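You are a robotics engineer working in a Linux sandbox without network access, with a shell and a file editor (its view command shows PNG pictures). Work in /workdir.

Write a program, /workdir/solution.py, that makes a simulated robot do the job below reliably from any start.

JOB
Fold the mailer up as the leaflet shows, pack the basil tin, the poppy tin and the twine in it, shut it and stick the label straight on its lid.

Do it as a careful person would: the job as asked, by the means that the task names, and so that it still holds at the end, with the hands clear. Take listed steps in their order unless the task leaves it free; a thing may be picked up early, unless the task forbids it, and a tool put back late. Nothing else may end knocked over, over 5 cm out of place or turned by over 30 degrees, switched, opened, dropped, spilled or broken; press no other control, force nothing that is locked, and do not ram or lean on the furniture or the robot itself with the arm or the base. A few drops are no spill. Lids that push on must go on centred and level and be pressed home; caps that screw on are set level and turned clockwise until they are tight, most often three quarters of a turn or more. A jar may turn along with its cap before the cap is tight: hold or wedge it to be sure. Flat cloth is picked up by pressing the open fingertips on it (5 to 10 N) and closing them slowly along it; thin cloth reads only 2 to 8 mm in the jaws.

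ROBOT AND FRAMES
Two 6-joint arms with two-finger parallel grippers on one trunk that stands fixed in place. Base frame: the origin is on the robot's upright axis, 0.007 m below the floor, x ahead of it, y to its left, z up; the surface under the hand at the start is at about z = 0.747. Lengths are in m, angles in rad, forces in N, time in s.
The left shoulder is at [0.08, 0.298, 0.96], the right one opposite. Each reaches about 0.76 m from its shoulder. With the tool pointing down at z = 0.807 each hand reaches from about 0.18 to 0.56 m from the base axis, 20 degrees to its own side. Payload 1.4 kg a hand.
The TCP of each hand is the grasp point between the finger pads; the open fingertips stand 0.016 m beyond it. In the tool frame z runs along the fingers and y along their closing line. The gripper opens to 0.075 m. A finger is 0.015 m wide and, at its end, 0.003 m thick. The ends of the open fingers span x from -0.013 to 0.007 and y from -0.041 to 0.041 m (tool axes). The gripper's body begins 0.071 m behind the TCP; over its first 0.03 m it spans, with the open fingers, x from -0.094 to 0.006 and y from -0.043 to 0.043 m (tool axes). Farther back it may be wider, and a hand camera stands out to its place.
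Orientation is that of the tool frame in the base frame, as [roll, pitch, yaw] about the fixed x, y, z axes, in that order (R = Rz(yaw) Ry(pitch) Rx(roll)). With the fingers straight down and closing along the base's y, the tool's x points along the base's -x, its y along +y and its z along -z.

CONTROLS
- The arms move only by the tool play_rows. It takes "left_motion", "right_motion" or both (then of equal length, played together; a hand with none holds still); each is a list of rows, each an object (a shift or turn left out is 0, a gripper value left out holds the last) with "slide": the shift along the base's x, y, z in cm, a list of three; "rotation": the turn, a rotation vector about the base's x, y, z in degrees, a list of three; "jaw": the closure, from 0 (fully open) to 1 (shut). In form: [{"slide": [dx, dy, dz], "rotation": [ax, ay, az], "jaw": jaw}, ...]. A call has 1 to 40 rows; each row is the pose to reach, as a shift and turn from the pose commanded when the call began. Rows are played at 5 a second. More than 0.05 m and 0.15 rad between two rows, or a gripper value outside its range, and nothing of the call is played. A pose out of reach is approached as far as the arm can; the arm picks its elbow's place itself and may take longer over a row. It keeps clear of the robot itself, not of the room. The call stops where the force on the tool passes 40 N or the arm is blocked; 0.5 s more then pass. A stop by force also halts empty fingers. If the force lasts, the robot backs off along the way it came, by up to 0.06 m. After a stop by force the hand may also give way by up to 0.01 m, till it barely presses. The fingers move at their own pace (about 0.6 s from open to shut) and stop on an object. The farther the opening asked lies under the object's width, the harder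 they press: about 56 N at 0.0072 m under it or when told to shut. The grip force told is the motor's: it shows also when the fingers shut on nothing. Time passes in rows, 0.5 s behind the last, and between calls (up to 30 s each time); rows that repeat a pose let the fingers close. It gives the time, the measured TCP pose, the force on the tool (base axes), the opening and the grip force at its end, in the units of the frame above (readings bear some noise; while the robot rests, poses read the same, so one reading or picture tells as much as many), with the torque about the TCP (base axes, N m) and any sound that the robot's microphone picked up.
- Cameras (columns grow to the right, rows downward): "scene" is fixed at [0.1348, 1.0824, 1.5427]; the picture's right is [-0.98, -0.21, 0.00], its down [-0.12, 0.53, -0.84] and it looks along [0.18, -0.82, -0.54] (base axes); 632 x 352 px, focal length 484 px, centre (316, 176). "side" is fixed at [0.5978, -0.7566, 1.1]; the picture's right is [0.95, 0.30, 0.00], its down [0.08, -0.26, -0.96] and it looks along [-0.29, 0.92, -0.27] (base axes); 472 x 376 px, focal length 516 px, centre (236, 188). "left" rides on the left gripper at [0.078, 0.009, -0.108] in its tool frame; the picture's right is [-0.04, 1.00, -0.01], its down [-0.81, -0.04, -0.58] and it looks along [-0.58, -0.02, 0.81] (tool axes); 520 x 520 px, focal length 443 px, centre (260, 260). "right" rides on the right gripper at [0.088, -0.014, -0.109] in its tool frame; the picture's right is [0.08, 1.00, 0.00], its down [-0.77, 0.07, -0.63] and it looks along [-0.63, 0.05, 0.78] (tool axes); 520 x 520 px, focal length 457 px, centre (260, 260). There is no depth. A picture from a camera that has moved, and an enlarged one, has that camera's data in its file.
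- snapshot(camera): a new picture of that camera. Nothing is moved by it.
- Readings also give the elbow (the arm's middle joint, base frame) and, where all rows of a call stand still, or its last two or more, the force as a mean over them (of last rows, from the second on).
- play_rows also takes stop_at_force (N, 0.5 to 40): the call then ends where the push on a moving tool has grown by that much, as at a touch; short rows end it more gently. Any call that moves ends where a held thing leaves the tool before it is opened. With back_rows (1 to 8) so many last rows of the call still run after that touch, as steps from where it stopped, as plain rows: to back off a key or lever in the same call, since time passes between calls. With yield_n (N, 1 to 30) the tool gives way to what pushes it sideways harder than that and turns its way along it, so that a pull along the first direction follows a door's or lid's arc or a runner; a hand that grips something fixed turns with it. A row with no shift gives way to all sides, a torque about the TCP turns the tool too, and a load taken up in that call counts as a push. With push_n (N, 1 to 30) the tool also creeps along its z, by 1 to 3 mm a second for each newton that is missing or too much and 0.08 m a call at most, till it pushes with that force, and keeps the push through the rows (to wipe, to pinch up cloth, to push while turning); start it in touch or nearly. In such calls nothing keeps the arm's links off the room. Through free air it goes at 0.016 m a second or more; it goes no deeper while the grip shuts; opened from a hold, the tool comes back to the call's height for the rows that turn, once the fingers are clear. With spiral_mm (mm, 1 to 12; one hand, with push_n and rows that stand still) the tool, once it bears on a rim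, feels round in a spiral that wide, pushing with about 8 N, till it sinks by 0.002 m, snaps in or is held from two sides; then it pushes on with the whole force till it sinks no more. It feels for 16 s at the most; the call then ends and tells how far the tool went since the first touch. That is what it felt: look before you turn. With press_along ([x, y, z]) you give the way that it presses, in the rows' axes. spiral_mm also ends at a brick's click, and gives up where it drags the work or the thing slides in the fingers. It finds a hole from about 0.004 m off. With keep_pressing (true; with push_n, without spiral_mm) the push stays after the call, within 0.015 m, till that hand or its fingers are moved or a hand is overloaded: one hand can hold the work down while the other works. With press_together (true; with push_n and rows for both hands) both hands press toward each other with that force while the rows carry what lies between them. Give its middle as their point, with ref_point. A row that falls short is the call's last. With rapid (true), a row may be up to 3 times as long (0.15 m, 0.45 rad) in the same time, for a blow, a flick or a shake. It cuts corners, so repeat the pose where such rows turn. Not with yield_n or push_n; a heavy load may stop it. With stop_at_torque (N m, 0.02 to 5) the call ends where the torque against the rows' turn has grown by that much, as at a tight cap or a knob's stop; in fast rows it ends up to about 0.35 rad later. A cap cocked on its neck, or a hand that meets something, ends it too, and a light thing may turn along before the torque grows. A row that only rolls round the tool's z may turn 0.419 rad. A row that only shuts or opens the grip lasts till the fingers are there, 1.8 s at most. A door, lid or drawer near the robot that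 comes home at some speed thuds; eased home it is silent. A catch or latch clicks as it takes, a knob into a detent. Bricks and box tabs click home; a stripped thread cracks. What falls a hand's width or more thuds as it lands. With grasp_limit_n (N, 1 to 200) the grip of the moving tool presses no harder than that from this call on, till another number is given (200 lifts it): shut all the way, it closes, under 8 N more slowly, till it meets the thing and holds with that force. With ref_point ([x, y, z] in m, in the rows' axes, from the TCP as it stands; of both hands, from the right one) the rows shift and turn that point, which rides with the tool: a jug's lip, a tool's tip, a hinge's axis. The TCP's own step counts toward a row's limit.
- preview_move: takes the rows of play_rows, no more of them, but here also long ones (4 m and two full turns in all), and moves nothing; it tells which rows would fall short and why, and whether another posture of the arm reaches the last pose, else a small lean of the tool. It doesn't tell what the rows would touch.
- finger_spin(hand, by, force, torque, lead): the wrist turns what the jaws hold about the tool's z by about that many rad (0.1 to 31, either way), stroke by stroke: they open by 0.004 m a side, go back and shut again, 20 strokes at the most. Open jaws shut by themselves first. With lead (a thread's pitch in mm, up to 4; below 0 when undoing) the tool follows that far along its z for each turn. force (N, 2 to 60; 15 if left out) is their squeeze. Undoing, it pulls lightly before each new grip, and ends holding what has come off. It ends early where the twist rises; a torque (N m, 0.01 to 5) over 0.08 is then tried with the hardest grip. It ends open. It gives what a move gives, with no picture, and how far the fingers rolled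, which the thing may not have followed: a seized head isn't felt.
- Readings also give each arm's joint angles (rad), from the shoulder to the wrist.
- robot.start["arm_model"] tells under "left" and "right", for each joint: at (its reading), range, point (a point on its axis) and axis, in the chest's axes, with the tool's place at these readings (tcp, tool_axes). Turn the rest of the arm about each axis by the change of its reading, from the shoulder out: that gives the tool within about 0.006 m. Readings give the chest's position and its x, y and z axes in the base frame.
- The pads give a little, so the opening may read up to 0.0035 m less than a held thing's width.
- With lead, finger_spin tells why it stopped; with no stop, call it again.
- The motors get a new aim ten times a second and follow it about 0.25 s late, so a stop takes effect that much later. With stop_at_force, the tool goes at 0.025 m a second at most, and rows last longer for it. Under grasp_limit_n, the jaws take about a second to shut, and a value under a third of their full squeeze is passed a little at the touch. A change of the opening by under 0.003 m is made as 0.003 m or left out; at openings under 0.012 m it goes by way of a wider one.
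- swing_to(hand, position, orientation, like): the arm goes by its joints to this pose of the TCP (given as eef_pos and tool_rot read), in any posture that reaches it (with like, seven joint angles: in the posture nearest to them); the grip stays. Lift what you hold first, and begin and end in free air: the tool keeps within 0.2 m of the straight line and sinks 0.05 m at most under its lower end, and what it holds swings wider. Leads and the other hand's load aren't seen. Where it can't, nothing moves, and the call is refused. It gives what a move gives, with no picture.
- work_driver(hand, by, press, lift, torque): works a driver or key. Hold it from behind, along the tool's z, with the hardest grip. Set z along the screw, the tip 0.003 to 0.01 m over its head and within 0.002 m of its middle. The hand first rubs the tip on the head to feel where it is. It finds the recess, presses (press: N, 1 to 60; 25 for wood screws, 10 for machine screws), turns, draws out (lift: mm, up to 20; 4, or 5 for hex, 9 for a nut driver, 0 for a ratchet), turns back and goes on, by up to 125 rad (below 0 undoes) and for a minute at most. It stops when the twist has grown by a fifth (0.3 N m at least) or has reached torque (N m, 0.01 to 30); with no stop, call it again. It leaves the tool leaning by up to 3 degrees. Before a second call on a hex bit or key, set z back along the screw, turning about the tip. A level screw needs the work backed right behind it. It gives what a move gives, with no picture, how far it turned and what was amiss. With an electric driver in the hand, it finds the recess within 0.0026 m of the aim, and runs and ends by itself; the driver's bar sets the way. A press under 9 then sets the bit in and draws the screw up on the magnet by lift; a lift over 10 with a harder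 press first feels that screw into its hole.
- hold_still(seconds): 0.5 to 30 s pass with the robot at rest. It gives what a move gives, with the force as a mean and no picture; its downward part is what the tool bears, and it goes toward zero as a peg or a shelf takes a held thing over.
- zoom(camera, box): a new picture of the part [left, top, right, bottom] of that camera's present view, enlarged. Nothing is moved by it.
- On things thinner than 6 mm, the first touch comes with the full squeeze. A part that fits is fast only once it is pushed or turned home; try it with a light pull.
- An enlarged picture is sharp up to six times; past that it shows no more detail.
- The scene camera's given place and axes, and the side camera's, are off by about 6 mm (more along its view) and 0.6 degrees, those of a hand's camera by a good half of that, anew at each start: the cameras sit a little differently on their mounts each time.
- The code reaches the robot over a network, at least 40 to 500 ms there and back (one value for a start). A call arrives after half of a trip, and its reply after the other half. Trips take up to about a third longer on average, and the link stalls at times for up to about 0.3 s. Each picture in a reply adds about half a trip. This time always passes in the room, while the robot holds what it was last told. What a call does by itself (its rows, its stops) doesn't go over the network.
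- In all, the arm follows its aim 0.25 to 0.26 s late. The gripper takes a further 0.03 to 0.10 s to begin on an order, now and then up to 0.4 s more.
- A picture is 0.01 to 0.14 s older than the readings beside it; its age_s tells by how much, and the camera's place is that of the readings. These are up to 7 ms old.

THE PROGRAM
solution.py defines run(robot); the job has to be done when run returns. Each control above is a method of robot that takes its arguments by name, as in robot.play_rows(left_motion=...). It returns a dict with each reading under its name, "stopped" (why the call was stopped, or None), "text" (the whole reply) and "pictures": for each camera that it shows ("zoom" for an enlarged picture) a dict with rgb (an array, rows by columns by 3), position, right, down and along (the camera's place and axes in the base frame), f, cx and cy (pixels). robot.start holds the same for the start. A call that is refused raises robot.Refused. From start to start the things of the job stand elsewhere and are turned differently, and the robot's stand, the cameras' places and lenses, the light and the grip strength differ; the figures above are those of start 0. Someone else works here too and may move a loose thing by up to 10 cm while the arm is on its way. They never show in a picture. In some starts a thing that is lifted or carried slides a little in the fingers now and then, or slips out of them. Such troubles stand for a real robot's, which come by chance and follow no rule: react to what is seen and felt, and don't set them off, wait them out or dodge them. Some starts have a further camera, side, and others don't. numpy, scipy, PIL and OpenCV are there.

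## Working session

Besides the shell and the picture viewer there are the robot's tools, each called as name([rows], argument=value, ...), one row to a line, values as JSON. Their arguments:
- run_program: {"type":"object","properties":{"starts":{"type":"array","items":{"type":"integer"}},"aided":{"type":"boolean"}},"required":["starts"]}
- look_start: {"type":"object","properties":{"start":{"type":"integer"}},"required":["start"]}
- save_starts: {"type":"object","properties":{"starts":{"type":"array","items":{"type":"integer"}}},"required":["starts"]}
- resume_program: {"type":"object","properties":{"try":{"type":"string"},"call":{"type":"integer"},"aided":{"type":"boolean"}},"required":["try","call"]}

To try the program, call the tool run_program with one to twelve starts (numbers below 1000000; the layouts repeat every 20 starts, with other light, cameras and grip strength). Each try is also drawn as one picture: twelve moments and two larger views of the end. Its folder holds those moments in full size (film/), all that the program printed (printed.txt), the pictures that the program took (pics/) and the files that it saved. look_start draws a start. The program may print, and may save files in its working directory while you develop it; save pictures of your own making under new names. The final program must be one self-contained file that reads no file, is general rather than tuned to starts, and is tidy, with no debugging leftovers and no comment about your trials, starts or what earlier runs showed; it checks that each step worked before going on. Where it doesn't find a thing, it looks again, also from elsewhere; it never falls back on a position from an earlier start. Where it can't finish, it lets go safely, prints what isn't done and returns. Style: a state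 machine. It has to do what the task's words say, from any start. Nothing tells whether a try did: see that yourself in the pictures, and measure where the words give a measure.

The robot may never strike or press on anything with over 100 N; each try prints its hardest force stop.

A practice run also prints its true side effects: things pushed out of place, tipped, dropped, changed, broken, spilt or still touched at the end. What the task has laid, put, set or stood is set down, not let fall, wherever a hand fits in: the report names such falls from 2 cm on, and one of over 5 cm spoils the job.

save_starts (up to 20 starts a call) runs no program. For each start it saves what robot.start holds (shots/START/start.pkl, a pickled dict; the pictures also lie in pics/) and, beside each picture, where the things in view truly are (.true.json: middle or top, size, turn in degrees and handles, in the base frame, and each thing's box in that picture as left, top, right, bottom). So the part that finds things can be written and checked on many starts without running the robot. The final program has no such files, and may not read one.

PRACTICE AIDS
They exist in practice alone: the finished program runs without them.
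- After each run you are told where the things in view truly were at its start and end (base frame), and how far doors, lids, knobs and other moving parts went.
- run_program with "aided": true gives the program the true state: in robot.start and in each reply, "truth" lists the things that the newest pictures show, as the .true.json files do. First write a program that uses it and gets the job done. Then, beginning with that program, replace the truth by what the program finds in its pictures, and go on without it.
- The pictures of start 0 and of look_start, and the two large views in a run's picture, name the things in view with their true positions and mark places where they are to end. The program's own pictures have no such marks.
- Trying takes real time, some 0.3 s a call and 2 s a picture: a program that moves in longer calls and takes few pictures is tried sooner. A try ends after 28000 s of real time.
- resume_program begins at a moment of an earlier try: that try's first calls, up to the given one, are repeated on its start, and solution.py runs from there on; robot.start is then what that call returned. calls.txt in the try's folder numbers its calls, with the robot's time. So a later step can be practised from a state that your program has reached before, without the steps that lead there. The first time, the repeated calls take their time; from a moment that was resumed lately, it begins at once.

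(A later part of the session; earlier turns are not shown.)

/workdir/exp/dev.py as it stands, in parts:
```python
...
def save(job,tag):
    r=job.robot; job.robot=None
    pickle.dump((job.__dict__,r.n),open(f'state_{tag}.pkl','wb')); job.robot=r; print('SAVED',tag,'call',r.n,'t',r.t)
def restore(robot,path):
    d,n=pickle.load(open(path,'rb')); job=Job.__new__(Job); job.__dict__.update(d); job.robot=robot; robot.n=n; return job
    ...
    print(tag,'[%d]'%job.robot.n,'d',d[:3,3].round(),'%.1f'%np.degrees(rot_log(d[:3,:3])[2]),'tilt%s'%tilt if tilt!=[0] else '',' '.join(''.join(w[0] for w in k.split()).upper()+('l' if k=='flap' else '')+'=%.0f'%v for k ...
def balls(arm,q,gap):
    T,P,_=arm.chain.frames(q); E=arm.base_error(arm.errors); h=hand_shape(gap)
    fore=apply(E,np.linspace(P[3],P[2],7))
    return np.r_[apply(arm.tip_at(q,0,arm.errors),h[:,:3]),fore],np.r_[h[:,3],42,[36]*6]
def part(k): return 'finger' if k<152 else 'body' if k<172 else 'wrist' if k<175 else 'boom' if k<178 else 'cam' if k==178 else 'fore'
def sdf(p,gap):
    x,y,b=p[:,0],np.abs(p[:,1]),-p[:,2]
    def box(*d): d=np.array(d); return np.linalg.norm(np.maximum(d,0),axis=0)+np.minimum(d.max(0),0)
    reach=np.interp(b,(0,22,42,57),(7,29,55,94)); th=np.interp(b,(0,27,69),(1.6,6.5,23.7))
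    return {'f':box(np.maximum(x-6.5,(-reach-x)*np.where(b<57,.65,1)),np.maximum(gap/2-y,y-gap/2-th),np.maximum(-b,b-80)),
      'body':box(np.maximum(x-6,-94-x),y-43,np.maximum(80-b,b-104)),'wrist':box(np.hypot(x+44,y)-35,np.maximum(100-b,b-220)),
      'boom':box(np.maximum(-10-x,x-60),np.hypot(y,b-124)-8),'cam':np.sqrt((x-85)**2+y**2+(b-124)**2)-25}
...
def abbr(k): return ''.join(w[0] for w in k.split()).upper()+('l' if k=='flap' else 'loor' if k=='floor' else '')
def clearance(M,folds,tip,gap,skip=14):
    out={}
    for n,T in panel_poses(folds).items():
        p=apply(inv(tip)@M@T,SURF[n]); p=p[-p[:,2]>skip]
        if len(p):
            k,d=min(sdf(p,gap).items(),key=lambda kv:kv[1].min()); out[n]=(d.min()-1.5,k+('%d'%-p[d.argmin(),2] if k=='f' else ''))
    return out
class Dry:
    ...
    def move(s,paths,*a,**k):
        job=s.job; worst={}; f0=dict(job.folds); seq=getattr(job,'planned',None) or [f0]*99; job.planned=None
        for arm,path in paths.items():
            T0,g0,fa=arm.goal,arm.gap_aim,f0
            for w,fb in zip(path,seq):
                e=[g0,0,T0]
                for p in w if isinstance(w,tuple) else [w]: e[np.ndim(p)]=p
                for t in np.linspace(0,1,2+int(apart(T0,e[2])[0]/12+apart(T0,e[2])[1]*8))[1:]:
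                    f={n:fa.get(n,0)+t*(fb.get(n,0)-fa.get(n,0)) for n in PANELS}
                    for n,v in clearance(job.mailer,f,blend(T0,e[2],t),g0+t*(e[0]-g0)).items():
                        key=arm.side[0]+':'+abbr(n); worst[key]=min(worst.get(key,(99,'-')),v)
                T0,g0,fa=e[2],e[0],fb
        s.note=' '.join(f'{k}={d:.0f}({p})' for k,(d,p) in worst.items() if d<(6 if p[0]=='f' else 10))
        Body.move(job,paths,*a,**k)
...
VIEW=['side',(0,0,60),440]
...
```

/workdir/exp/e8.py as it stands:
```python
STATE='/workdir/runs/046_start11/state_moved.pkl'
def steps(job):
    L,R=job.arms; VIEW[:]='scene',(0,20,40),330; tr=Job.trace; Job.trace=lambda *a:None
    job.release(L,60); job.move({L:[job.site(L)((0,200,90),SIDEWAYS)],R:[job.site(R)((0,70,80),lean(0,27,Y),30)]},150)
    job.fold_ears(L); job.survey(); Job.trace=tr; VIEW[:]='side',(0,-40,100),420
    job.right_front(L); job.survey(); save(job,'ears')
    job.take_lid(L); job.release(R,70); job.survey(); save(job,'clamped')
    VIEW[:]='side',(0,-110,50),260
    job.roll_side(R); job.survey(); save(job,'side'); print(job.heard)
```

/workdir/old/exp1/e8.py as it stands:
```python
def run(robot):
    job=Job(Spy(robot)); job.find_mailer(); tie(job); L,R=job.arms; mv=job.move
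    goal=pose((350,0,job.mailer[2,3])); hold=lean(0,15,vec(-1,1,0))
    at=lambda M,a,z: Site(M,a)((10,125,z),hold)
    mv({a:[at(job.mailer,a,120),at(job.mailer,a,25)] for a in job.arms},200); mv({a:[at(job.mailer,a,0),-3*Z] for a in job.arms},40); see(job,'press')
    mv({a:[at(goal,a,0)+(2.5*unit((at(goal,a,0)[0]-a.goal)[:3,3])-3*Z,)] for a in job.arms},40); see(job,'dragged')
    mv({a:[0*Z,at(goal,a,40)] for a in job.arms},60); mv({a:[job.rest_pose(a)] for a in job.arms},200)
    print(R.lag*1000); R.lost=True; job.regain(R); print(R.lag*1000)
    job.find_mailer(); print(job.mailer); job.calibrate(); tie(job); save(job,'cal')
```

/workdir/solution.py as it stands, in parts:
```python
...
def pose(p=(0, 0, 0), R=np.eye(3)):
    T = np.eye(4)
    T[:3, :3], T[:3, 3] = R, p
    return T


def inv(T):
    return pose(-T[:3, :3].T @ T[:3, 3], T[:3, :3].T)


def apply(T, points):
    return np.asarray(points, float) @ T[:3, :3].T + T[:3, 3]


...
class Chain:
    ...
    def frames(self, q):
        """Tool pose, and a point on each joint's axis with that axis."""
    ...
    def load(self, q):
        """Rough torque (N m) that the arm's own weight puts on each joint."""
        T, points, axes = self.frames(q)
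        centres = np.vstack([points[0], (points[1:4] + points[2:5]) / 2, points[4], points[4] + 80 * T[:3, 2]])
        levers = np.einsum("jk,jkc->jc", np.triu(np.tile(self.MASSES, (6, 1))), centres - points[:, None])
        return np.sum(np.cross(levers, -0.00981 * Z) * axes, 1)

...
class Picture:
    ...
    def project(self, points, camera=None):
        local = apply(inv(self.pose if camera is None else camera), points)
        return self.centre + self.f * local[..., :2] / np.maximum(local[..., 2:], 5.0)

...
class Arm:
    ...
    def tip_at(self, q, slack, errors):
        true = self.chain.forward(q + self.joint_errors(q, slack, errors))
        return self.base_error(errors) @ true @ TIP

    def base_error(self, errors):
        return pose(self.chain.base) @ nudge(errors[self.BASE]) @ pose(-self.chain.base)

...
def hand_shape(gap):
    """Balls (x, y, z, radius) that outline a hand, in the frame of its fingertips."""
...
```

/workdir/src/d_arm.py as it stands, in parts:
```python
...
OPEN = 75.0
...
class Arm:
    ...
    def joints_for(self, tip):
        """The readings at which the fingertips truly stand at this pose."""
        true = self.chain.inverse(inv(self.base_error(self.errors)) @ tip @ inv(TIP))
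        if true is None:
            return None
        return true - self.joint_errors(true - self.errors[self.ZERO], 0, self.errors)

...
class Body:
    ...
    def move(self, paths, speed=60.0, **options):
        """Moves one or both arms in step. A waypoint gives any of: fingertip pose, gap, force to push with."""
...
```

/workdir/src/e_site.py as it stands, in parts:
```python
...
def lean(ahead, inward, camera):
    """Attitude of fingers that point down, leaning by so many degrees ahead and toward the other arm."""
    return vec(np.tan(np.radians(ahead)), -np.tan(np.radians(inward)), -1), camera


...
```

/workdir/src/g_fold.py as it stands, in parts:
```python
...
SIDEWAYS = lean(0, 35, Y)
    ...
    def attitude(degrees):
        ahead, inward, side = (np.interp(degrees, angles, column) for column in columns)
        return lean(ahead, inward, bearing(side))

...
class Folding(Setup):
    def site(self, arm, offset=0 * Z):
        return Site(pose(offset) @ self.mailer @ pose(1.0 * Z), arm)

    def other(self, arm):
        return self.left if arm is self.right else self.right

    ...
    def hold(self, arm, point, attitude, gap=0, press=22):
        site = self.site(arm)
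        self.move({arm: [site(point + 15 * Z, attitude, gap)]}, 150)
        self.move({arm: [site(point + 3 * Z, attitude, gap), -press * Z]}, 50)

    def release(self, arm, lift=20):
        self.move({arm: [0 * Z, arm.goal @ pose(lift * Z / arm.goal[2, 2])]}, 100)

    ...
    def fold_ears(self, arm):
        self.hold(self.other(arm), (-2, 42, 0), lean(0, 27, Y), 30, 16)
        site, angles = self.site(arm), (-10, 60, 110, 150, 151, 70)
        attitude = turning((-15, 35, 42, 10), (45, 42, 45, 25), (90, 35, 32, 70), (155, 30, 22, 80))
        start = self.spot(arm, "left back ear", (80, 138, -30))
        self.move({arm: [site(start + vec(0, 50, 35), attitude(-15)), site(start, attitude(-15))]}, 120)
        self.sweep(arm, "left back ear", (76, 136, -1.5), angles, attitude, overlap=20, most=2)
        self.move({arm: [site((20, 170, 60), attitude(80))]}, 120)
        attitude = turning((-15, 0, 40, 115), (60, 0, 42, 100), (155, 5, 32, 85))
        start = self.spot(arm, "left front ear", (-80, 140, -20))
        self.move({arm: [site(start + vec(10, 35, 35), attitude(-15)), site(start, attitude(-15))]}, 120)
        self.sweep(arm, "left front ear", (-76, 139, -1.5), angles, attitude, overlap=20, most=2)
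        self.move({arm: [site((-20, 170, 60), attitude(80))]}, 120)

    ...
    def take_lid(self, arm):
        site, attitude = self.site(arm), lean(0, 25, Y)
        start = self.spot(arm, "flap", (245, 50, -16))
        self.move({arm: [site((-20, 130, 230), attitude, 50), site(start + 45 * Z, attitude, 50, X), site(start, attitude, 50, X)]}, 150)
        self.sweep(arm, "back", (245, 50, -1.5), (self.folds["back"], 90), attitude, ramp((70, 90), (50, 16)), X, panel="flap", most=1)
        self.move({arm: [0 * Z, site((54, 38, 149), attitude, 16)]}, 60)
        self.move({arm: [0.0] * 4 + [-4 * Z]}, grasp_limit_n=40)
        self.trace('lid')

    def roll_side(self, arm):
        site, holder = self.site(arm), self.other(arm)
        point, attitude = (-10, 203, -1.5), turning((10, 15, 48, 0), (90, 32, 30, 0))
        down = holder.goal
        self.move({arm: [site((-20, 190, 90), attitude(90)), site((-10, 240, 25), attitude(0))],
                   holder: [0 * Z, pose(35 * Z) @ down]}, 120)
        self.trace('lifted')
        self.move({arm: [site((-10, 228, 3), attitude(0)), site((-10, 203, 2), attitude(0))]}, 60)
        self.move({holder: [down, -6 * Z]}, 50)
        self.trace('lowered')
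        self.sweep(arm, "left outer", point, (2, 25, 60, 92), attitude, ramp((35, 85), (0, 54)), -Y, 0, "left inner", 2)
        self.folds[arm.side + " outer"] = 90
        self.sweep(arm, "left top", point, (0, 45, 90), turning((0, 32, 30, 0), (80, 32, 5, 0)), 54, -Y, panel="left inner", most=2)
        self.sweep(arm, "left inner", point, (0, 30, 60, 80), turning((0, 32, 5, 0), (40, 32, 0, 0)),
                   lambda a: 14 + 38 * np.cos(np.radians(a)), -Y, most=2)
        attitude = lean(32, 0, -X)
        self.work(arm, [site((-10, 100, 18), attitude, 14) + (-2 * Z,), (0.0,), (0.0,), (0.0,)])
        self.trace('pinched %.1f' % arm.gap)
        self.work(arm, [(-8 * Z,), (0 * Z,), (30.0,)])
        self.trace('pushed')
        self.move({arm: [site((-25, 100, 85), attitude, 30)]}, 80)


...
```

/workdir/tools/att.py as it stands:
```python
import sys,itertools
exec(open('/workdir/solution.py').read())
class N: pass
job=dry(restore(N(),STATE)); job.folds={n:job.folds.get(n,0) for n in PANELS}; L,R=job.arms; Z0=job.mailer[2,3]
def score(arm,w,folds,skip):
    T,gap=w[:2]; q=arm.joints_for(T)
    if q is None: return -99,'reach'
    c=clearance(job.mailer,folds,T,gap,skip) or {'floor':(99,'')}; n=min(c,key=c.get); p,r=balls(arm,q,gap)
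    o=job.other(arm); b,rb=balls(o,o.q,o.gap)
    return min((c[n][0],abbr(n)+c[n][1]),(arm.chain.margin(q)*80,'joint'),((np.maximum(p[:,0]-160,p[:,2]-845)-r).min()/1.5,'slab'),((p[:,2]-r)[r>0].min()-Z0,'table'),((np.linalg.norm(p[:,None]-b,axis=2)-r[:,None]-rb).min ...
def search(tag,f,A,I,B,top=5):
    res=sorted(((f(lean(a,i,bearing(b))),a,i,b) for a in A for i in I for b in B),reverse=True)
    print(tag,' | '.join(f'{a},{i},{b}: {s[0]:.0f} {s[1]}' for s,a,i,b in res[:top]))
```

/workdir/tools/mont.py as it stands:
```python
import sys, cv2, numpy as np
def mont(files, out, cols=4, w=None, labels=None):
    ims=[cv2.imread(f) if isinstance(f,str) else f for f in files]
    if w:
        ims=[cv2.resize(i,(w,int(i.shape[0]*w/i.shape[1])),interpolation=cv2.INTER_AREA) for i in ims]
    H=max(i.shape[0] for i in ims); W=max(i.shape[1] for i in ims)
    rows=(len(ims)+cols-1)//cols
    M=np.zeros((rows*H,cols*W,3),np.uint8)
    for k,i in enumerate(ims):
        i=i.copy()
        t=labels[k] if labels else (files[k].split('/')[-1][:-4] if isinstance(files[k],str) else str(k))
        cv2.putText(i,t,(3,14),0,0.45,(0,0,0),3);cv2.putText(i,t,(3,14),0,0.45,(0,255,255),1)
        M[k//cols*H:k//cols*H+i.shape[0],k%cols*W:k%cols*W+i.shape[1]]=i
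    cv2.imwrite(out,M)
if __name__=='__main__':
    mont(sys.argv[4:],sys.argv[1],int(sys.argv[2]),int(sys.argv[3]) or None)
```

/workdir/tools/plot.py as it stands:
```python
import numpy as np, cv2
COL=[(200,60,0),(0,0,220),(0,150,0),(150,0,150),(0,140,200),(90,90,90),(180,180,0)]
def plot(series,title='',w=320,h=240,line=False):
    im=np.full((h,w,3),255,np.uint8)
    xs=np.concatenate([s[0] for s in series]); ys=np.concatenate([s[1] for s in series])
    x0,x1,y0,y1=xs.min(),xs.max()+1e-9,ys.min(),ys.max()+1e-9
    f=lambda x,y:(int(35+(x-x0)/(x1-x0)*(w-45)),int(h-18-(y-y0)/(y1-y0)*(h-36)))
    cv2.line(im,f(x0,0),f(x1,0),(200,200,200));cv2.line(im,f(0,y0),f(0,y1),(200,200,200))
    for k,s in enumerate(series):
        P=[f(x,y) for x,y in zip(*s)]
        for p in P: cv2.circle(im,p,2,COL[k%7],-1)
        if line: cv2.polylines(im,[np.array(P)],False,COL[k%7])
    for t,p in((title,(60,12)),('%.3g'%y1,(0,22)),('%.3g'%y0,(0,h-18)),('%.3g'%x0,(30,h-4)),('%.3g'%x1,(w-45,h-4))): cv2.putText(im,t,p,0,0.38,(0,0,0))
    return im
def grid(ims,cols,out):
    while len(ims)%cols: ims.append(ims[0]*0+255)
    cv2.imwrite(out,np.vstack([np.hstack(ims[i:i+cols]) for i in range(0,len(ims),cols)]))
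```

resume_program(try="046_start11", call=213, aided=true)

```text
start 11: the program ran to its end; ended at 500 s after 38 calls; force stops 1, the hardest at 40 N; side effects: post mailer flap is still touched; post mailer right side is still touched; picture: runs/048_start11/film.png
truly, at the start (base frame, m): mailer middle [0.361, -0.058, 0.743], turned -74.0 degrees; basil tin middle [0.692, 0.145, 0.751], turned -6.0 degrees; mailer inside top [0.365, -0.057, 0.744], turned -74.0 degrees; poppy tin middle [0.63, 0.215, 0.751], turned 133.0 degrees; twine middle [0.678, 0.315, 0.751], turned 63.0 degrees; label middle [0.569, -0.436, 0.816], turned -69.0 degrees; mailer right outer wall middle [0.398, -0.184, 0.743], turned to -0.0 degrees (shut 90.0, open 0.0); mailer right front ear middle [0.319, -0.2, 0.743], turned to -0.0 degrees (shut 90.0, open 0.0); mailer right wall top middle [0.406, -0.214, 0.743], turned to 0.0 degrees (shut 90.0, open 0.0); mailer right inner wall middle [0.415, -0.243, 0.743], turned to 0.0 degrees (shut 90.0, open 0.0); mailer front wall middle [0.283, -0.081, 0.743], turned to -0.0 degrees (shut 90.0, open 0.0); mailer right back ear middle [0.472, -0.154, 0.743], turned to 0.0 degrees (shut 90.0, open 0.0); mailer back wall middle [0.439, -0.035, 0.743], turned to -0.0 degrees (shut 90.0, open 0.0); mailer right lid wing middle [0.548, -0.12, 0.743], turned to 0.0 degrees (shut 90.0, open 0.0); mailer lid middle [0.516, -0.013, 0.743], turned to -0.0 degrees (shut 90.0, open 0.0); mailer left front ear middle [0.249, 0.037, 0.743], turned to -0.0 degrees (shut 90.0, open 0.0)
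truly, at the end (base frame, m): mailer middle [0.36, 0.001, 0.755], turned -89.0 degrees; basil tin middle [0.692, 0.145, 0.751], turned -6.0 degrees; mailer inside top [0.364, 0.001, 0.757], turned -89.0 degrees; poppy tin middle [0.63, 0.215, 0.751], turned 133.0 degrees; twine middle [0.678, 0.315, 0.751], turned 63.0 degrees; label middle [0.569, -0.436, 0.816], turned -69.0 degrees; mailer right wall top middle [0.363, -0.16, 0.747], turned to 3.8 degrees (shut 90.0, open 0.0); mailer right inner wall middle [0.364, -0.191, 0.746], turned to 2.2 degrees (shut 90.0, open 0.0); mailer right outer wall middle [0.362, -0.13, 0.75], turned to -4.8 degrees (shut 90.0, open 0.0); mailer tuck flap middle [0.42, -0.002, 0.942], turned to 2.8 degrees (shut 90.0, open 0.0); mailer right front ear middle [0.321, -0.113, 0.779], turned to 57.7 degrees (shut 90.0, open 0.0); mailer right back ear middle [0.395, -0.108, 0.783], turned to 68.4 degrees (shut 90.0, open 0.0); mailer lid middle [0.418, -0.001, 0.866], turned to 0.7 degrees (shut 90.0, open 0.0); mailer left lid wing middle [0.417, 0.111, 0.87], turned to -0.8 degrees (shut 90.0, open 0.0); mailer right lid wing middle [0.415, -0.112, 0.864], turned to 16.4 degrees (shut 90.0, open 0.0); mailer back wall middle [0.415, 0.001, 0.786], turned to 83.3 degrees (shut 90.0, open 0.0)
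truly, parts that move: mailer right outer wall turns from 90 (shut) to 0 (open) degrees: -0 at the start, -5.3 to -0 on the way, -4.8 at the end; mailer right front ear turns from 90 (shut) to 0 (open) degrees: -0 at the start, -0 to 85.2 on the way, 57.7 at the end; mailer right wall top turns from 90 (shut) to 0 (open) degrees: 0 at the start, -0.1 to 4.1 on the way, 3.8 at the end; mailer right inner wall turns from 90 (shut) to 0 (open) degrees: 0 at the start, 0 to 2.4 on the way, 2.2 at the end; mailer front wall turns from 90 (shut) to 0 (open) degrees: -0 at the start, -0 to 92.5 on the way, 81.8 at the end; mailer right back ear turns from 90 (shut) to 0 (open) degrees: 0 at the start, 0 to 85.9 on the way, 68.4 at the end; mailer back wall turns from 90 (shut) to 0 (open) degrees: -0 at the start, -0 to 83.4 on the way, 83.3 at the end; mailer right lid wing turns from 90 (shut) to 0 (open) degrees: 0 at the start, 0 to 16.4 on the way, 16.4 at the end
survey [232] d [ 0. -0. -0.] -0.0  LFE=84 LBE=82 | l[-18 171  61]F[-1 -1 -3] r[ -4 -43   5]F[-1 -3 23]
F 101 f2.1 short 6 [235] d [-0. -0.  0.] 0.0  F=92 | l[-58  78  37]F[-6  0  2] r[ -6 -45   4]F[ 0 -1 22]
F 102 f3.2 short 6 [237] d [-0. -0.  0.] 0.0   | l[-57  78  37]F[-7  0  1] r[ -6 -45   4]F[ 1  0 22]
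F 70 f0.0 short -0 [239] d [-0.  0.  0.] 0.0  F=82 | l[-73  79  35]F[ 2 -1 -1] r[ -3 -42   5]F[-1 -1 23]
survey [241] d [-0. -0.  0.] -0.0   | l[-89  92  97]F[ 0  1 -2] r[ -3 -42   5]F[-2 -2 22]
SAVED ears call 241 t 477.2
  [243] ['the right forearm leant on something, up to 7 N']
B 90 f0.5 short 34 [244] d [-0.  0.  0.] 0.2  Fl=2 B=79 | l[ 81  52 188]F[11 -2 -1] r[ -3 -42   6]F[ 1 -3 27]
  [245] ['the right forearm leant on something, up to 7 N']
  [246] ['the right forearm leant on something, up to 11 N']
lid [247] d [-1.  0.  0.] 0.6  Fl=17 B=74 L=4 | l[ 89  41 161]F[ 6  3 10] r[ -3 -42   5]F[ 0 -2 26]
  [248] ['right hand out of reach, approached as far as the arm can: row 3 (row 3: the arm would meet the other arm; short by 0.01 m and 0.035 rad)', 'the right forearm leant on something, up to 5 N']
survey [249] d [-1.  0.  0.] 0.6   | l[ 89  41 161]F[ 7  2 10] r[ -4 -41   6]F[ 0  0 11]
SAVED clamped call 249 t 493.2
  [250] ['the right forearm leant on something, up to 6 N', 'stops so far: 1, the hardest at 40 N', 'stopped in row 19 (right hand): the force on the tool passed its limit at 40 N (the readings are from after the stop); the commanded pose is now the measured one']
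TROUBLE a move ended early: stopped in row 19 (right hand): the force on the tool passed its limit at 40 N (the readings are from after the stop); the commanded pose is now the measured one
survey [251] d [ -9. -12.  12.] 0.6 tilt[4] RT=4 RI=2 RO=-5 Fl=3 RFE=58 RBE=68 L=1 B=83 | l[ 63  39 171]F[ 3 -2  1] r[  -6 -156   -5]F[ 0 -3  3]
```

```bash
cd /workdir && ls runs/048_start11/pics | tail -9; ./last 3 520 '16,$p' ; ls runs/048_start11/film; python3 tools/mont.py v/a.png 3 520 $(ls runs/048_start11/pics/*zoom.png | tail -8 | sed -n '1p;4,8p')
```

```text
290_zoom.png
294_zoom.json
294_zoom.png
297_zoom.json
297_zoom.png
299_zoom.json
299_zoom.png
301_zoom.json
301_zoom.png
00_410s.png
01_410s.png
02_435s.png
03_435s.png
04_435s.png
05_459s.png
06_459s.png
07_486s.png
08_486s.png
09_486s.png
10_500s.png
11_500s.pngTraceback (most recent call last):
  File "/workdir/tools/mont.py", line 16, in <module>
    mont(sys.argv[4:],sys.argv[1],int(sys.argv[2]),int(sys.argv[3]) or None)
    ~~~~^^^^^^^^^^^^^^^^^^^^^^^^^^^^^^^^^^^^^^^^^^^^^^^^^^^^^^^^^^^^^^^^^^^^
  File "/workdir/tools/mont.py", line 6, in mont
    H=max(i.shape[0] for i in ims); W=max(i.shape[1] for i in ims)
ValueError: max() iterable argument is empty
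```

View /workdir/v/a.png

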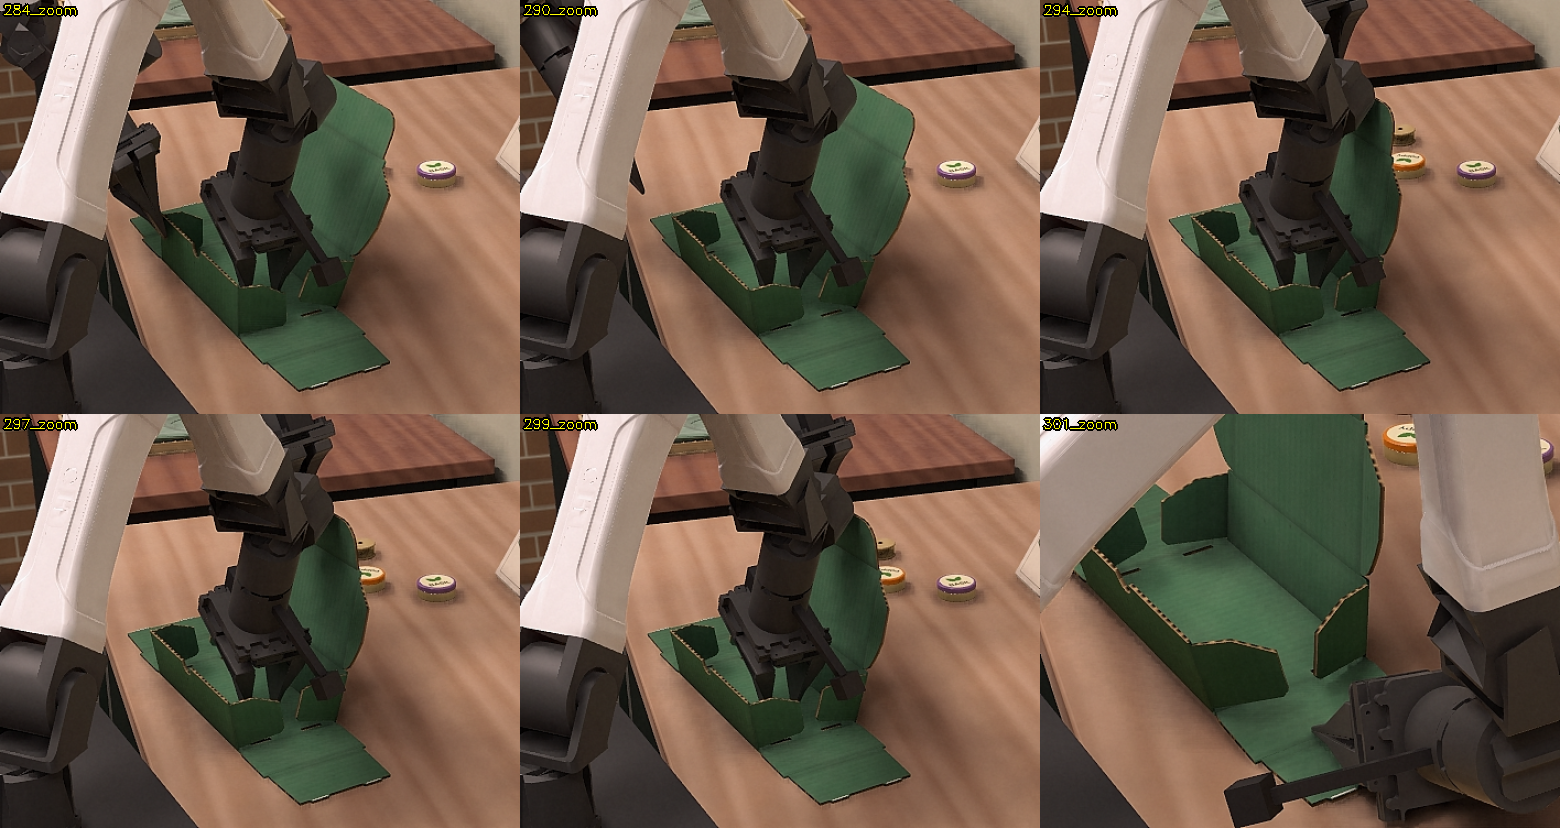

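```bash
cd /workdir && python3 - <<'P'
s=open('exp/dev.py').read()
a=s.index("def balls"); b=s.index("def sdf")
s=s[:a]+'''def balls(arm,q,gap):
    T,P,A=arm.chain.frames(q); E=arm.base_error(arm.errors); h=hand_shape(gap)
    fore=apply(E,np.r_[np.linspace(P[3],P[2],7),[P[4]+25*A[4],P[4]-30*A[4],P[3]+22*A[3],P[3]-22*A[3]]])
    return np.r_[apply(arm.tip_at(q,0,arm.errors),h[:,:3]),fore],np.r_[h[:,3],42,[36]*6,[40]*4]
def part(k): return 'finger' if k<152 else 'body' if k<172 else 'wrist' if k<175 else 'boom' if k<178 else 'cam' if k==178 else 'fore'
'''+s[b:]
open('exp/dev.py','w').write(s)
P
./mk e8; cat tools/load.py | head -20; python3 - <<'P'
import sys,json
exec(open('/workdir/solution.py').read())
class N: pass
job=restore(N(),'/workdir/runs/048_start11/state_ears.pkl')
from PIL import Image
f='/workdir/runs/048_start11/pics/290_zoom'
d=json.load(open(f+'.json')); print(d.keys())
d['rgb']=np.array(Image.open(f+'.png').convert('RGB'))
p=Picture(d); im=p.rgb.copy()
a=job.right; B,r=balls(a,a.q,a.gap)
for b,rr in zip(B,r):
    u=p.project(b); cv2.circle(im,tuple(int(v) for v in u),max(1,int(rr*p.f/np.linalg.norm(b-p.pose[:3,3]))),(255,255,0),1)
Image.fromarray(im).save('/workdir/v/a.png'); print(im.shape)
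P
```

```text
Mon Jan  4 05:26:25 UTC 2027
import glob,sys,pickle,json,os
sys.path.insert(0,'/workdir/tools')
for f in sorted(glob.glob('/workdir/src/*.py')): exec(compile(open(f).read(),f,'exec'))
from plot import plot,grid
from mont import mont
np.set_printoptions(precision=2,suppress=True,linewidth=200)
def rd(r,h): return pose(np.array(r[h+'_eef_pos'])*1000,Rotation.from_euler('xyz',r[h+'_tool_rot']).as_matrix())
TN={'front wall':'front','back wall':'back','lid':'lid'}
for s in('left','right'): TN.update({s+' front ear':s+' front ear',s+' back ear':s+' back ear',s+' outer wall':s+' outer',s+' wall top':s+' top',s+' inner wall':s+' inner',s+' lid wing':s+' wing'})
def true_flat(truth):
    C={'mailer':(0,0),'mailer front wall':(-81.3,0),'mailer back wall':(81.7,0),'mailer lid':(161.5,0)}
    for n,s in(('left',1),('right',-1)):
        for k,v in{'front ear':(-80.2,123.5),'back ear':(80.1,123.5),'inner wall':(0,192.2),'outer wall':(0,131),'wall top':(0,161.9),'lid wing':(162.2,112.1)}.items(): C[f'mailer {n} {k}']=(v[0],s*v[1])
    A=np.array([C[t['name']] for t in truth if t['name'] in C]); B=1000*np.array([t['centre'] for t in truth if t['name'] in C])
    a=(A-A.mean(0))@[1,1j]; b=(B-B.mean(0))[:,:2]@[1,1j]; R=rotvec(np.angle((b*a.conj()).sum())*Z)
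    return pose(B.mean(0)-R@np.r_[A.mean(0),0],R)
def loadpic(f):
    p=json.load(open(f[:-4]+'.json')); p['rgb']=cv2.imread(f)[:,:,::-1].copy(); return Picture(p)
dict_keys(['position', 'right', 'down', 'along', 'f', 'cx', 'cy', 'age_s'])
(376, 472, 3)
```

View /workdir/v/a.png

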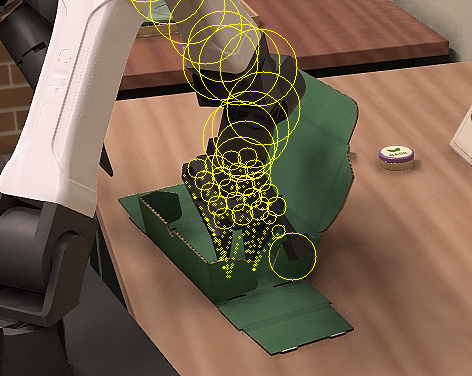

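```bash
cd /workdir && python3 - <<'P'
import sys,json
exec(open('/workdir/solution.py').read())
class N: pass
job=restore(N(),'/workdir/runs/048_start11/state_clamped.pkl')
(a,ra),(b,rb)=[balls(arm,arm.q,arm.gap) for arm in job.arms]
d=np.linalg.norm(a[:,None]-b,axis=2)-ra[:,None]-rb; i,j=np.unravel_index(d.argmin(),d.shape); print(d.min(),i,j,part(i),part(j),apply(inv(job.mailer),a[i]),apply(inv(job.mailer),b[172:]))
P
grep -n "hand_shape" -A3 old/exp1/*.py | head -5; python3 - <<'P'
s=open('/workdir/src/d_arm.py').read()
s=s.replace('''re.search(rf"out of reach[^(]*\\b{len(chunk)}\\b", reply["text"])''','''re.search(rf"would meet|out of reach[^(]*\\b{len(chunk)}\\b", reply["text"])''')
open('/workdir/src/d_arm.py','w').write(s); print('would meet' in s)
P
```

```text
36.38696981423497 123 187 finger fore [ 57.8 -21.9 248.2] [[  -4.4  -57.5  138. ]
 [  -4.7  -68.7  160.4]
 [  -5.   -83.   189. ]
 [  -4.5 -105.4  113. ]
 [  -4.5 -123.3  104.1]
 [  -4.6 -141.2   95.2]
 [  -4.6 -172.5   79.5]
 [ -23.2  -98.1  267.2]
 [ -48.9 -116.1  295. ]
 [ -74.7 -134.2  322.9]
 [-100.4 -152.3  350.8]
 [-126.2 -170.4  378.6]
 [-152.  -188.5  406.5]
 [-177.7 -206.6  434.4]
 [ -25.8 -100.1  189.1]
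 [  17.4  -69.7  204.5]
 [ -35.8  -80.1  267.1]
 [ -10.5 -116.   267.2]]
old/exp1/dev.py:79:    T,P,_=arm.chain.frames(q); E=arm.base_error(arm.errors); h=hand_shape(gap)
old/exp1/dev.py-80-    fore=apply(E,np.linspace(P[3],P[2],7))
old/exp1/dev.py-81-    return np.r_[apply(arm.tip_at(q,0,arm.errors),h[:,:3]),fore],np.r_[h[:,3],42,[36]*6]
old/exp1/dev.py-82-def part(k): return 'finger' if k<152 else 'body' if k<172 else 'wrist' if k<175 else 'boom' if k<178 else 'cam' if k==178 else 'fore'
True
```

```bash
cd /workdir && python3 - <<'P'
import sys,json
exec(open('/workdir/solution.py').read())
class N: pass
job=restore(N(),'/workdir/runs/048_start11/state_clamped.pkl')
from PIL import Image
f='/workdir/runs/048_start11/pics/299_zoom'
d=json.load(open(f+'.json')); d['rgb']=np.array(Image.open(f+'.png').convert('RGB'))
p=Picture(d); im=cv2.resize((255*(p.rgb/255)**.55).astype(np.uint8),None,fx=3,fy=3,interpolation=cv2.INTER_CUBIC)
a=job.left; B,r=balls(a,a.q,a.gap)
for b,rr in zip(B,r):
    u=p.project(b)*3; cv2.circle(im,tuple(int(v) for v in u),2,(255,255,0),1)
o=[im[:600,450:1150]]
for k in (0,5):
    g=np.array(Image.open(f'/workdir/shots/{k}/pics/000_scene.png').convert('RGB')); g=cv2.resize((255*(g/255)**.55).astype(np.uint8),None,fx=3,fy=3,interpolation=cv2.INTER_CUBIC); o.append(g[:600,650:1300])
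Image.fromarray(np.hstack(o)).save('/workdir/v/a.png')
P
```

```text
(no output)
```

View /workdir/v/a.png

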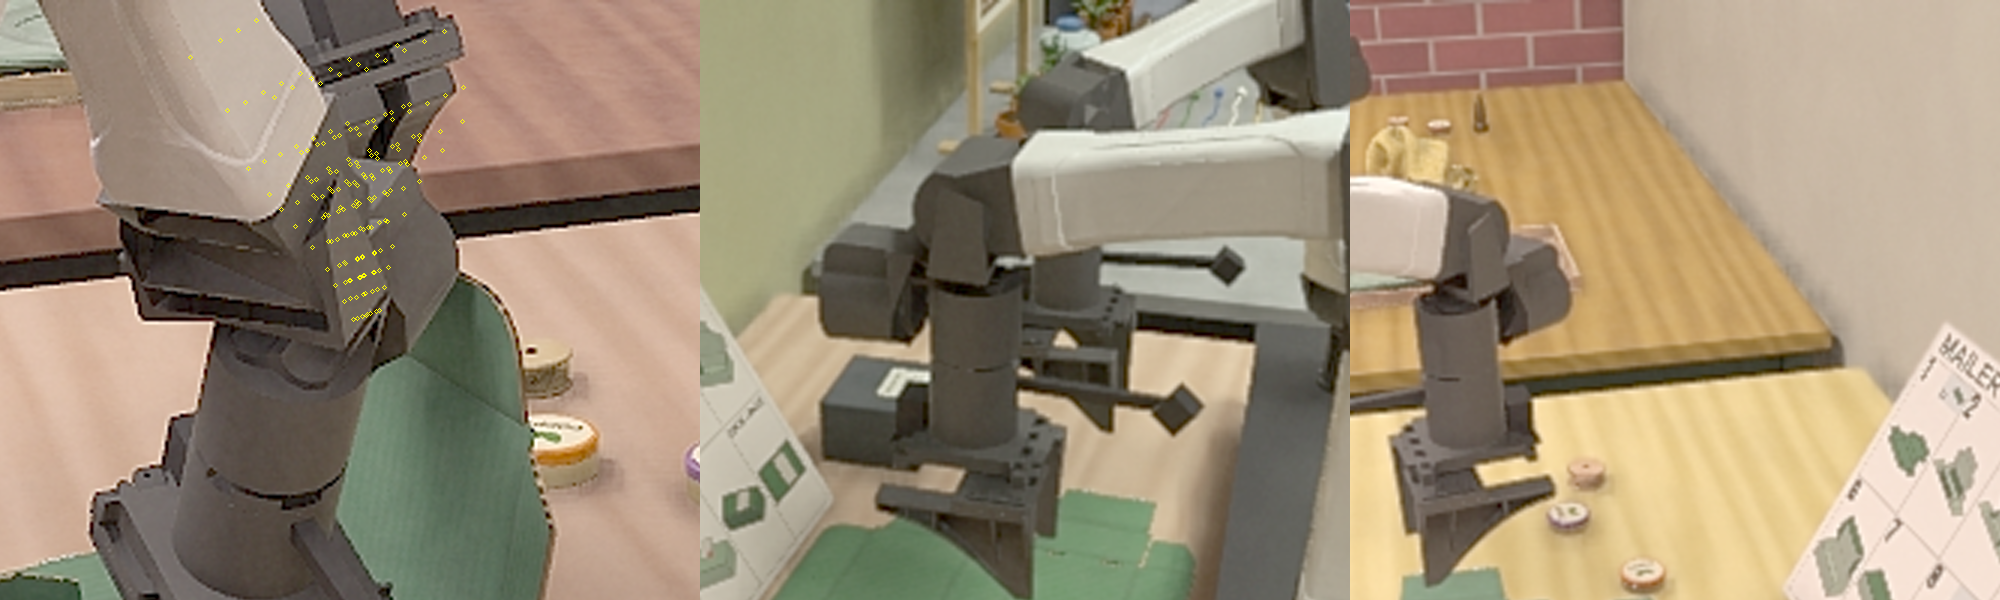

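```bash
cd /workdir && python3 - <<'P'
s=open('exp/dev.py').read()
s=s.replace("[P[4]+25*A[4],P[4]-30*A[4],P[3]+22*A[3],P[3]-22*A[3]]","[P[4]-45*A[4],P[4]-74*A[4],P[3]+10*A[3],P[3]-10*A[3]]").replace("[40]*4]","[38,38,40,40]]")
s=s.replace("'cam' if k==178 else 'fore'","'cam' if k==178 else 'motor' if k in(186,187) else 'fore'")
s=s.replace("def clearance(M,folds,tip,gap,skip=14):\n    out={}","def clearance(M,folds,tip,gap,skip=14,arm=None):\n    out={}; q=arm and arm.joints_for(tip)\n    if q is not None: B,r=balls(arm,q,gap); B,r=apply(inv(tip),B[179:]),r[179:]")
s=s.replace("k,d=min(sdf(p,gap).items(),key","k,d=min({**sdf(p,gap),**({} if q is None else {'motor':(np.linalg.norm(p[:,None]-B,axis=2)-r).min(1)})}.items(),key")
s=s.replace("g0+t*(e[0]-g0)).items()","g0+t*(e[0]-g0),arm=arm).items()")
open('exp/dev.py','w').write(s)
s=open('tools/att.py').read()
s=s.replace("gap,skip) or","gap,skip,arm) or")
open('tools/att.py','w').write(s)
s=open('src/g_fold.py').read()
s=s.replace("(-2, 42, 0), lean(0, 27, Y), 30, 16","(-2, 38, 0), lean(5, 40, Y), 24, 16")
open('src/g_fold.py','w').write(s)
P
./dry e8 | grep -E "hands|slab|joint|table|r:F=|r:RW|r:Fl|motor"
```

```text
   20 lr sweep/work  l:F=-0(f24) l:LFE=2(f23) r:F=-0(f73) r:RFE=6(body)
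   21 lr sweep/work  l:F=5(f16) r:F=-1(f73)
   22 lr sweep/work  l:F=-0(f24) l:LFE=2(f23) r:F=3(body) r:RFE=6(body)
   24 l take_lid joint=0.14#3 
   25 lr sweep/work  l:Fl=-4(f20) r:Fl=-20(motor) r:RFE=6(body)
   28 r release  r:Fl=-20(motor) r:RFE=6(f72) r:RW=8(body)
   37 rl sweep/work hands=25 body-motor r:RFE=5(f15) r:RO=5(f16) r:RW=2(f56) l:L=-2(f14) l:Fl=-2(f15)
   38 rl sweep/work hands=25 body-motor r:RFE=4(f23) r:RO=4(f41) r:RT=6(f20) r:RI=6(f14) r:RW=2(f56) l:L=-2(f14) l:Fl=-2(f15)
   39 rl sweep/work  r:RFE=3(f28) r:RO=4(f47) r:RT=6(f24) r:RI=2(f15) r:RW=2(f56) l:L=-2(f14) l:Fl=-2(f15)
   40 rl roll_side/work hands=29 finger-motor r:RFE=-5(f31) r:RO=-5(f45) r:RT=-5(f44) r:RI=-6(f34) r:RW=5(f55) l:L=-2(f14) l:Fl=-2(f15)
   41 rl roll_side/work hands=27 finger-motor r:RFE=-5(f31) r:RO=-5(f45) r:RT=-5(f44) r:RI=-6(f34) r:RW=1(f56) l:L=-2(f14) l:Fl=-2(f15)
   42 r roll_side hands=28 body-motor r:RW=3(f56)
```

```bash
cd /workdir && python3 - <<'P'
s=open('src/g_fold.py').read()
s=s.replace("(-2, 38, 0), lean(5, 40, Y), 24, 16","(-2, 40, 0), lean(0, 32, Y), 24, 16")
s=s.replace('''        site, attitude = self.site(arm), lean(0, 25, Y)
''','''        site, attitude, holder = self.site(arm), lean(0, 32, Y), self.other(arm)
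        self.release(holder, 70)
        self.move({holder: [self.site(holder)((0, 188, 70), SIDEWAYS, OPEN)]}, 150)
        self.hold(holder, (0, 188, 0), SIDEWAYS, OPEN, 14)
''').replace("(54, 38, 149)","(54, 48, 149)").replace("(245, 50, ","(245, 55, ")
open('src/g_fold.py','w').write(s)
open('exp/e8.py','w').write('''STATE='/workdir/runs/048_start11/state_ears.pkl'
def steps(job):
    L,R=job.arms; VIEW[:]='side',(0,-40,100),420
    job.take_lid(L); job.release(R,50); job.survey(); save(job,'clamped')
    VIEW[:]='side',(0,-110,50),260
    job.roll_side(R); job.survey(); save(job,'side'); print(job.heard)
''')
s=open('src/g_fold.py').read()
s=s.replace("site((-20, 190, 90), attitude(90)), site((-10, 240, 25)","site((-10, 235, 50), attitude(0)), site((-10, 240, 25)")
open('src/g_fold.py','w').write(s)
P
./dry e8 | grep -E "hands|slab|joint|table|r:F=|r:Fl|motor" | cut -c1-70
```

```text
(no output)
```

resume_program(try="048_start11", call=241, aided=true)

```text
start 11: the program ran to its end; ended at 548 s after 39 calls; force stops 0; side effects: post mailer lid is still touched; post mailer flap is still touched; picture: runs/049_start11/film.png
truly, at the start (base frame, m): mailer middle [0.361, -0.058, 0.743], turned -74.0 degrees; basil tin middle [0.692, 0.145, 0.751], turned -6.0 degrees; mailer inside top [0.365, -0.057, 0.744], turned -74.0 degrees; poppy tin middle [0.63, 0.215, 0.751], turned 133.0 degrees; twine middle [0.678, 0.315, 0.751], turned 63.0 degrees; label middle [0.569, -0.436, 0.816], turned -69.0 degrees; mailer right outer wall middle [0.398, -0.184, 0.743], turned to -0.0 degrees (shut 90.0, open 0.0); mailer right front ear middle [0.319, -0.2, 0.743], turned to -0.0 degrees (shut 90.0, open 0.0); mailer right wall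 top middle [0.406, -0.214, 0.743], turned to 0.0 degrees (shut 90.0, open 0.0); mailer right inner wall middle [0.415, -0.243, 0.743], turned to 0.0 degrees (shut 90.0, open 0.0); mailer front wall middle [0.283, -0.081, 0.743], turned to -0.0 degrees (shut 90.0, open 0.0); mailer right back ear middle [0.472, -0.154, 0.743], turned to 0.0 degrees (shut 90.0, open 0.0); mailer back wall middle [0.439, -0.035, 0.743], turned to -0.0 degrees (shut 90.0, open 0.0); mailer right lid wing middle [0.548, -0.12, 0.743], turned to 0.0 degrees (shut 90.0, open 0.0); mailer lid middle [0.516, -0.013, 0.743], turned to -0.0 degrees (shut 90.0, open 0.0); mailer left front ear middle [0.249, 0.037, 0.743], turned to -0.0 degrees (shut 90.0, open 0.0)
truly, at the end (base frame, m): mailer middle [0.361, 0.019, 0.743], turned -88.0 degrees; basil tin middle [0.692, 0.145, 0.751], turned -6.0 degrees; mailer inside top [0.365, 0.019, 0.744], turned -88.0 degrees; poppy tin middle [0.63, 0.215, 0.751], turned 133.0 degrees; twine middle [0.678, 0.315, 0.751], turned 63.0 degrees; label middle [0.569, -0.436, 0.816], turned -69.0 degrees; mailer right inner wall middle [0.364, -0.087, 0.804], turned to 72.5 degrees (shut 90.0, open 0.0); mailer tuck flap middle [0.427, 0.021, 0.925], turned to 0.2 degrees (shut 90.0, open 0.0); mailer right wall top middle [0.365, -0.113, 0.793], turned to 33.8 degrees (shut 90.0, open 0.0); mailer right front ear middle [0.329, -0.084, 0.772], turned to 85.3 degrees (shut 90.0, open 0.0); mailer left lid wing middle [0.425, 0.133, 0.85], turned to -0.8 degrees (shut 90.0, open 0.0); mailer lid middle [0.428, 0.021, 0.849], turned to 14.5 degrees (shut 90.0, open 0.0); mailer right lid wing middle [0.413, -0.08, 0.849], turned to 64.9 degrees (shut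 90.0, open 0.0); mailer right outer wall middle [0.364, -0.099, 0.766], turned to 58.2 degrees (shut 90.0, open 0.0); mailer right back ear middle [0.401, -0.082, 0.774], turned to 86.0 degrees (shut 90.0, open 0.0); mailer front wall middle [0.303, 0.017, 0.77], turned to 80.9 degrees (shut 90.0, open 0.0)
truly, parts that move: mailer right outer wall turns from 90 (shut) to 0 (open) degrees: -0 at the start, -0 to 92.4 on the way, 58.2 at the end; mailer right front ear turns from 90 (shut) to 0 (open) degrees: -0 at the start, -0 to 104.7 on the way, 85.3 at the end; mailer right wall top turns from 90 (shut) to 0 (open) degrees: 0 at the start, -0.1 to 58.6 on the way, 33.8 at the end; mailer right inner wall turns from 90 (shut) to 0 (open) degrees: 0 at the start, -0.1 to 116.6 on the way, 72.5 at the end; mailer front wall turns from 90 (shut) to 0 (open) degrees: -0 at the start, -0 to 92.5 on the way, 80.9 at the end; mailer right back ear turns from 90 (shut) to 0 (open) degrees: 0 at the start, 0 to 104.5 on the way, 86 at the end; mailer back wall turns from 90 (shut) to 0 (open) degrees: -0 at the start, -0 to 89.5 on the way, 89.4 at the end; mailer right lid wing turns from 90 (shut) to 0 (open) degrees: 0 at the start, 0 to 69.9 on the way, 64.9 at the end
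B 90 f0.5 short 0 [248] d [0. 0. 0.] 0.0   | l[ 47  57 192]F[ 5 -1  0] r[  -2 -190    6]F[-4  1 23]
lid [251] d [0. 0. 0.] 0.0   | l[ 56  49 150]F[1 0 7] r[  -2 -190    5]F[-4  0 21]
survey [253] d [0. 0. 0.] 0.0   | l[ 56  49 150]F[ 0  2 10] r[   4 -223   54]F[ 0 -1 -2]
SAVED clamped call 253 t 502.2
lifted [255] d [-13.   0.  27.] 0.2 tilt[19] B=70 | l[ 69  48 159]F[ 0  1 -2] r[  -1 -239   -2]F[-1  2  2]
lowered [258] d [-1.  9. -0.] 0.8  RI=2 RT=2 RO=2 B=90 | l[ 53  49 150]F[-1  4  9] r[ -15 -221    1]F[ 1 -6  0]
RO 25 f1.1 short 4 [260] d [-0.  9. -0.] 0.8  RI=11 RT=12 RO=13 | l[ 53  49 150]F[ 1  3 11] r[ -12 -209   41]F[ 2 -4 -1]
RO 60 f2.0 short -7 [262] d [-1.  9. -0.] 0.8  RI=8 RT=9 RO=55 | l[ 53  49 150]F[ 1  3 10] r[ -11 -169   84]F[ 3 -2 -1]
RO 92 f0.5 short 30 [264] d [-0. 11.  0.] 0.5  L=6 RO=64 RW=22 | l[ 56  49 149]F[ 1  5 10] r[ -11 -166   77]F[  0 -12   4]
RT 45 f2.3 short 30 [266] d [-3. 21. -0.] 1.0  RT=38 L=20 RO=54 RW=49 | l[ 68  48 147]F[3 9 8] r[ -10 -163   78]F[ -6 -15  14]
RT 90 f4.3 short 2 [268] d [-3. 21.  0.] 1.2  RT=58 RI=43 RO=92 RFE=105 RBE=104 RW=70 | l[ 68  48 147]F[ 3  6 14] r[  -8 -104   57]F[ 0 -2  8]
RI 30 f2.8 short 10 [270] d [-3. 18. -0.] 1.3  RT=47 RI=81 RFE=95 RBE=97 | l[ 67  49 147]F[1 4 8] r[ -5 -94  43]F[-2 -2  6]
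RI 60 f4.3 short 19 [272] d [-3. 16. -0.] 1.7  RI=99 RT=42 RO=88 RFE=89 RBE=89 | l[ 66  49 146]F[ 1  2 10] r[ -3 -95  38]F[-3  3 12]
RI 80 f4.8 short 20 [274] d [-3. 15.  0.] 1.8  RI=111 RT=37 | l[ 66  50 146]F[ 2  2 13] r[ -2 -97  36]F[-7  5 18]
pinched 19.5 [276] d [-3. 15.  0.] 1.8  RT=39 RI=116 L=18 | l[ 67  49 147]F[ 2  5 14] r[ -3 -98  36]F[-6  1 19]
pushed [278] d [-2. 12. -0.] 1.9  RI=101 RT=41 L=16 | l[ 65  49 148]F[2 3 9] r[  1 -94  38]F[-2  1  0]
survey [280] d [-5.  8. -0.] 1.3  RI=72 RT=34 RFE=85 RW=65 RO=58 RBE=86 | l[ 65  49 148]F[1 2 9] r[ -19 -105   88]F[ 0  0 -2]
SAVED side call 280 t 547.1
```

```bash
cd /workdir && python3 tools/mont.py v/a.png 3 560 $(ls runs/049_start11/pics/*zoom.png | tail -13 | sed -n '1p;5,8p;10,13p')
```

```text
(no output)
```

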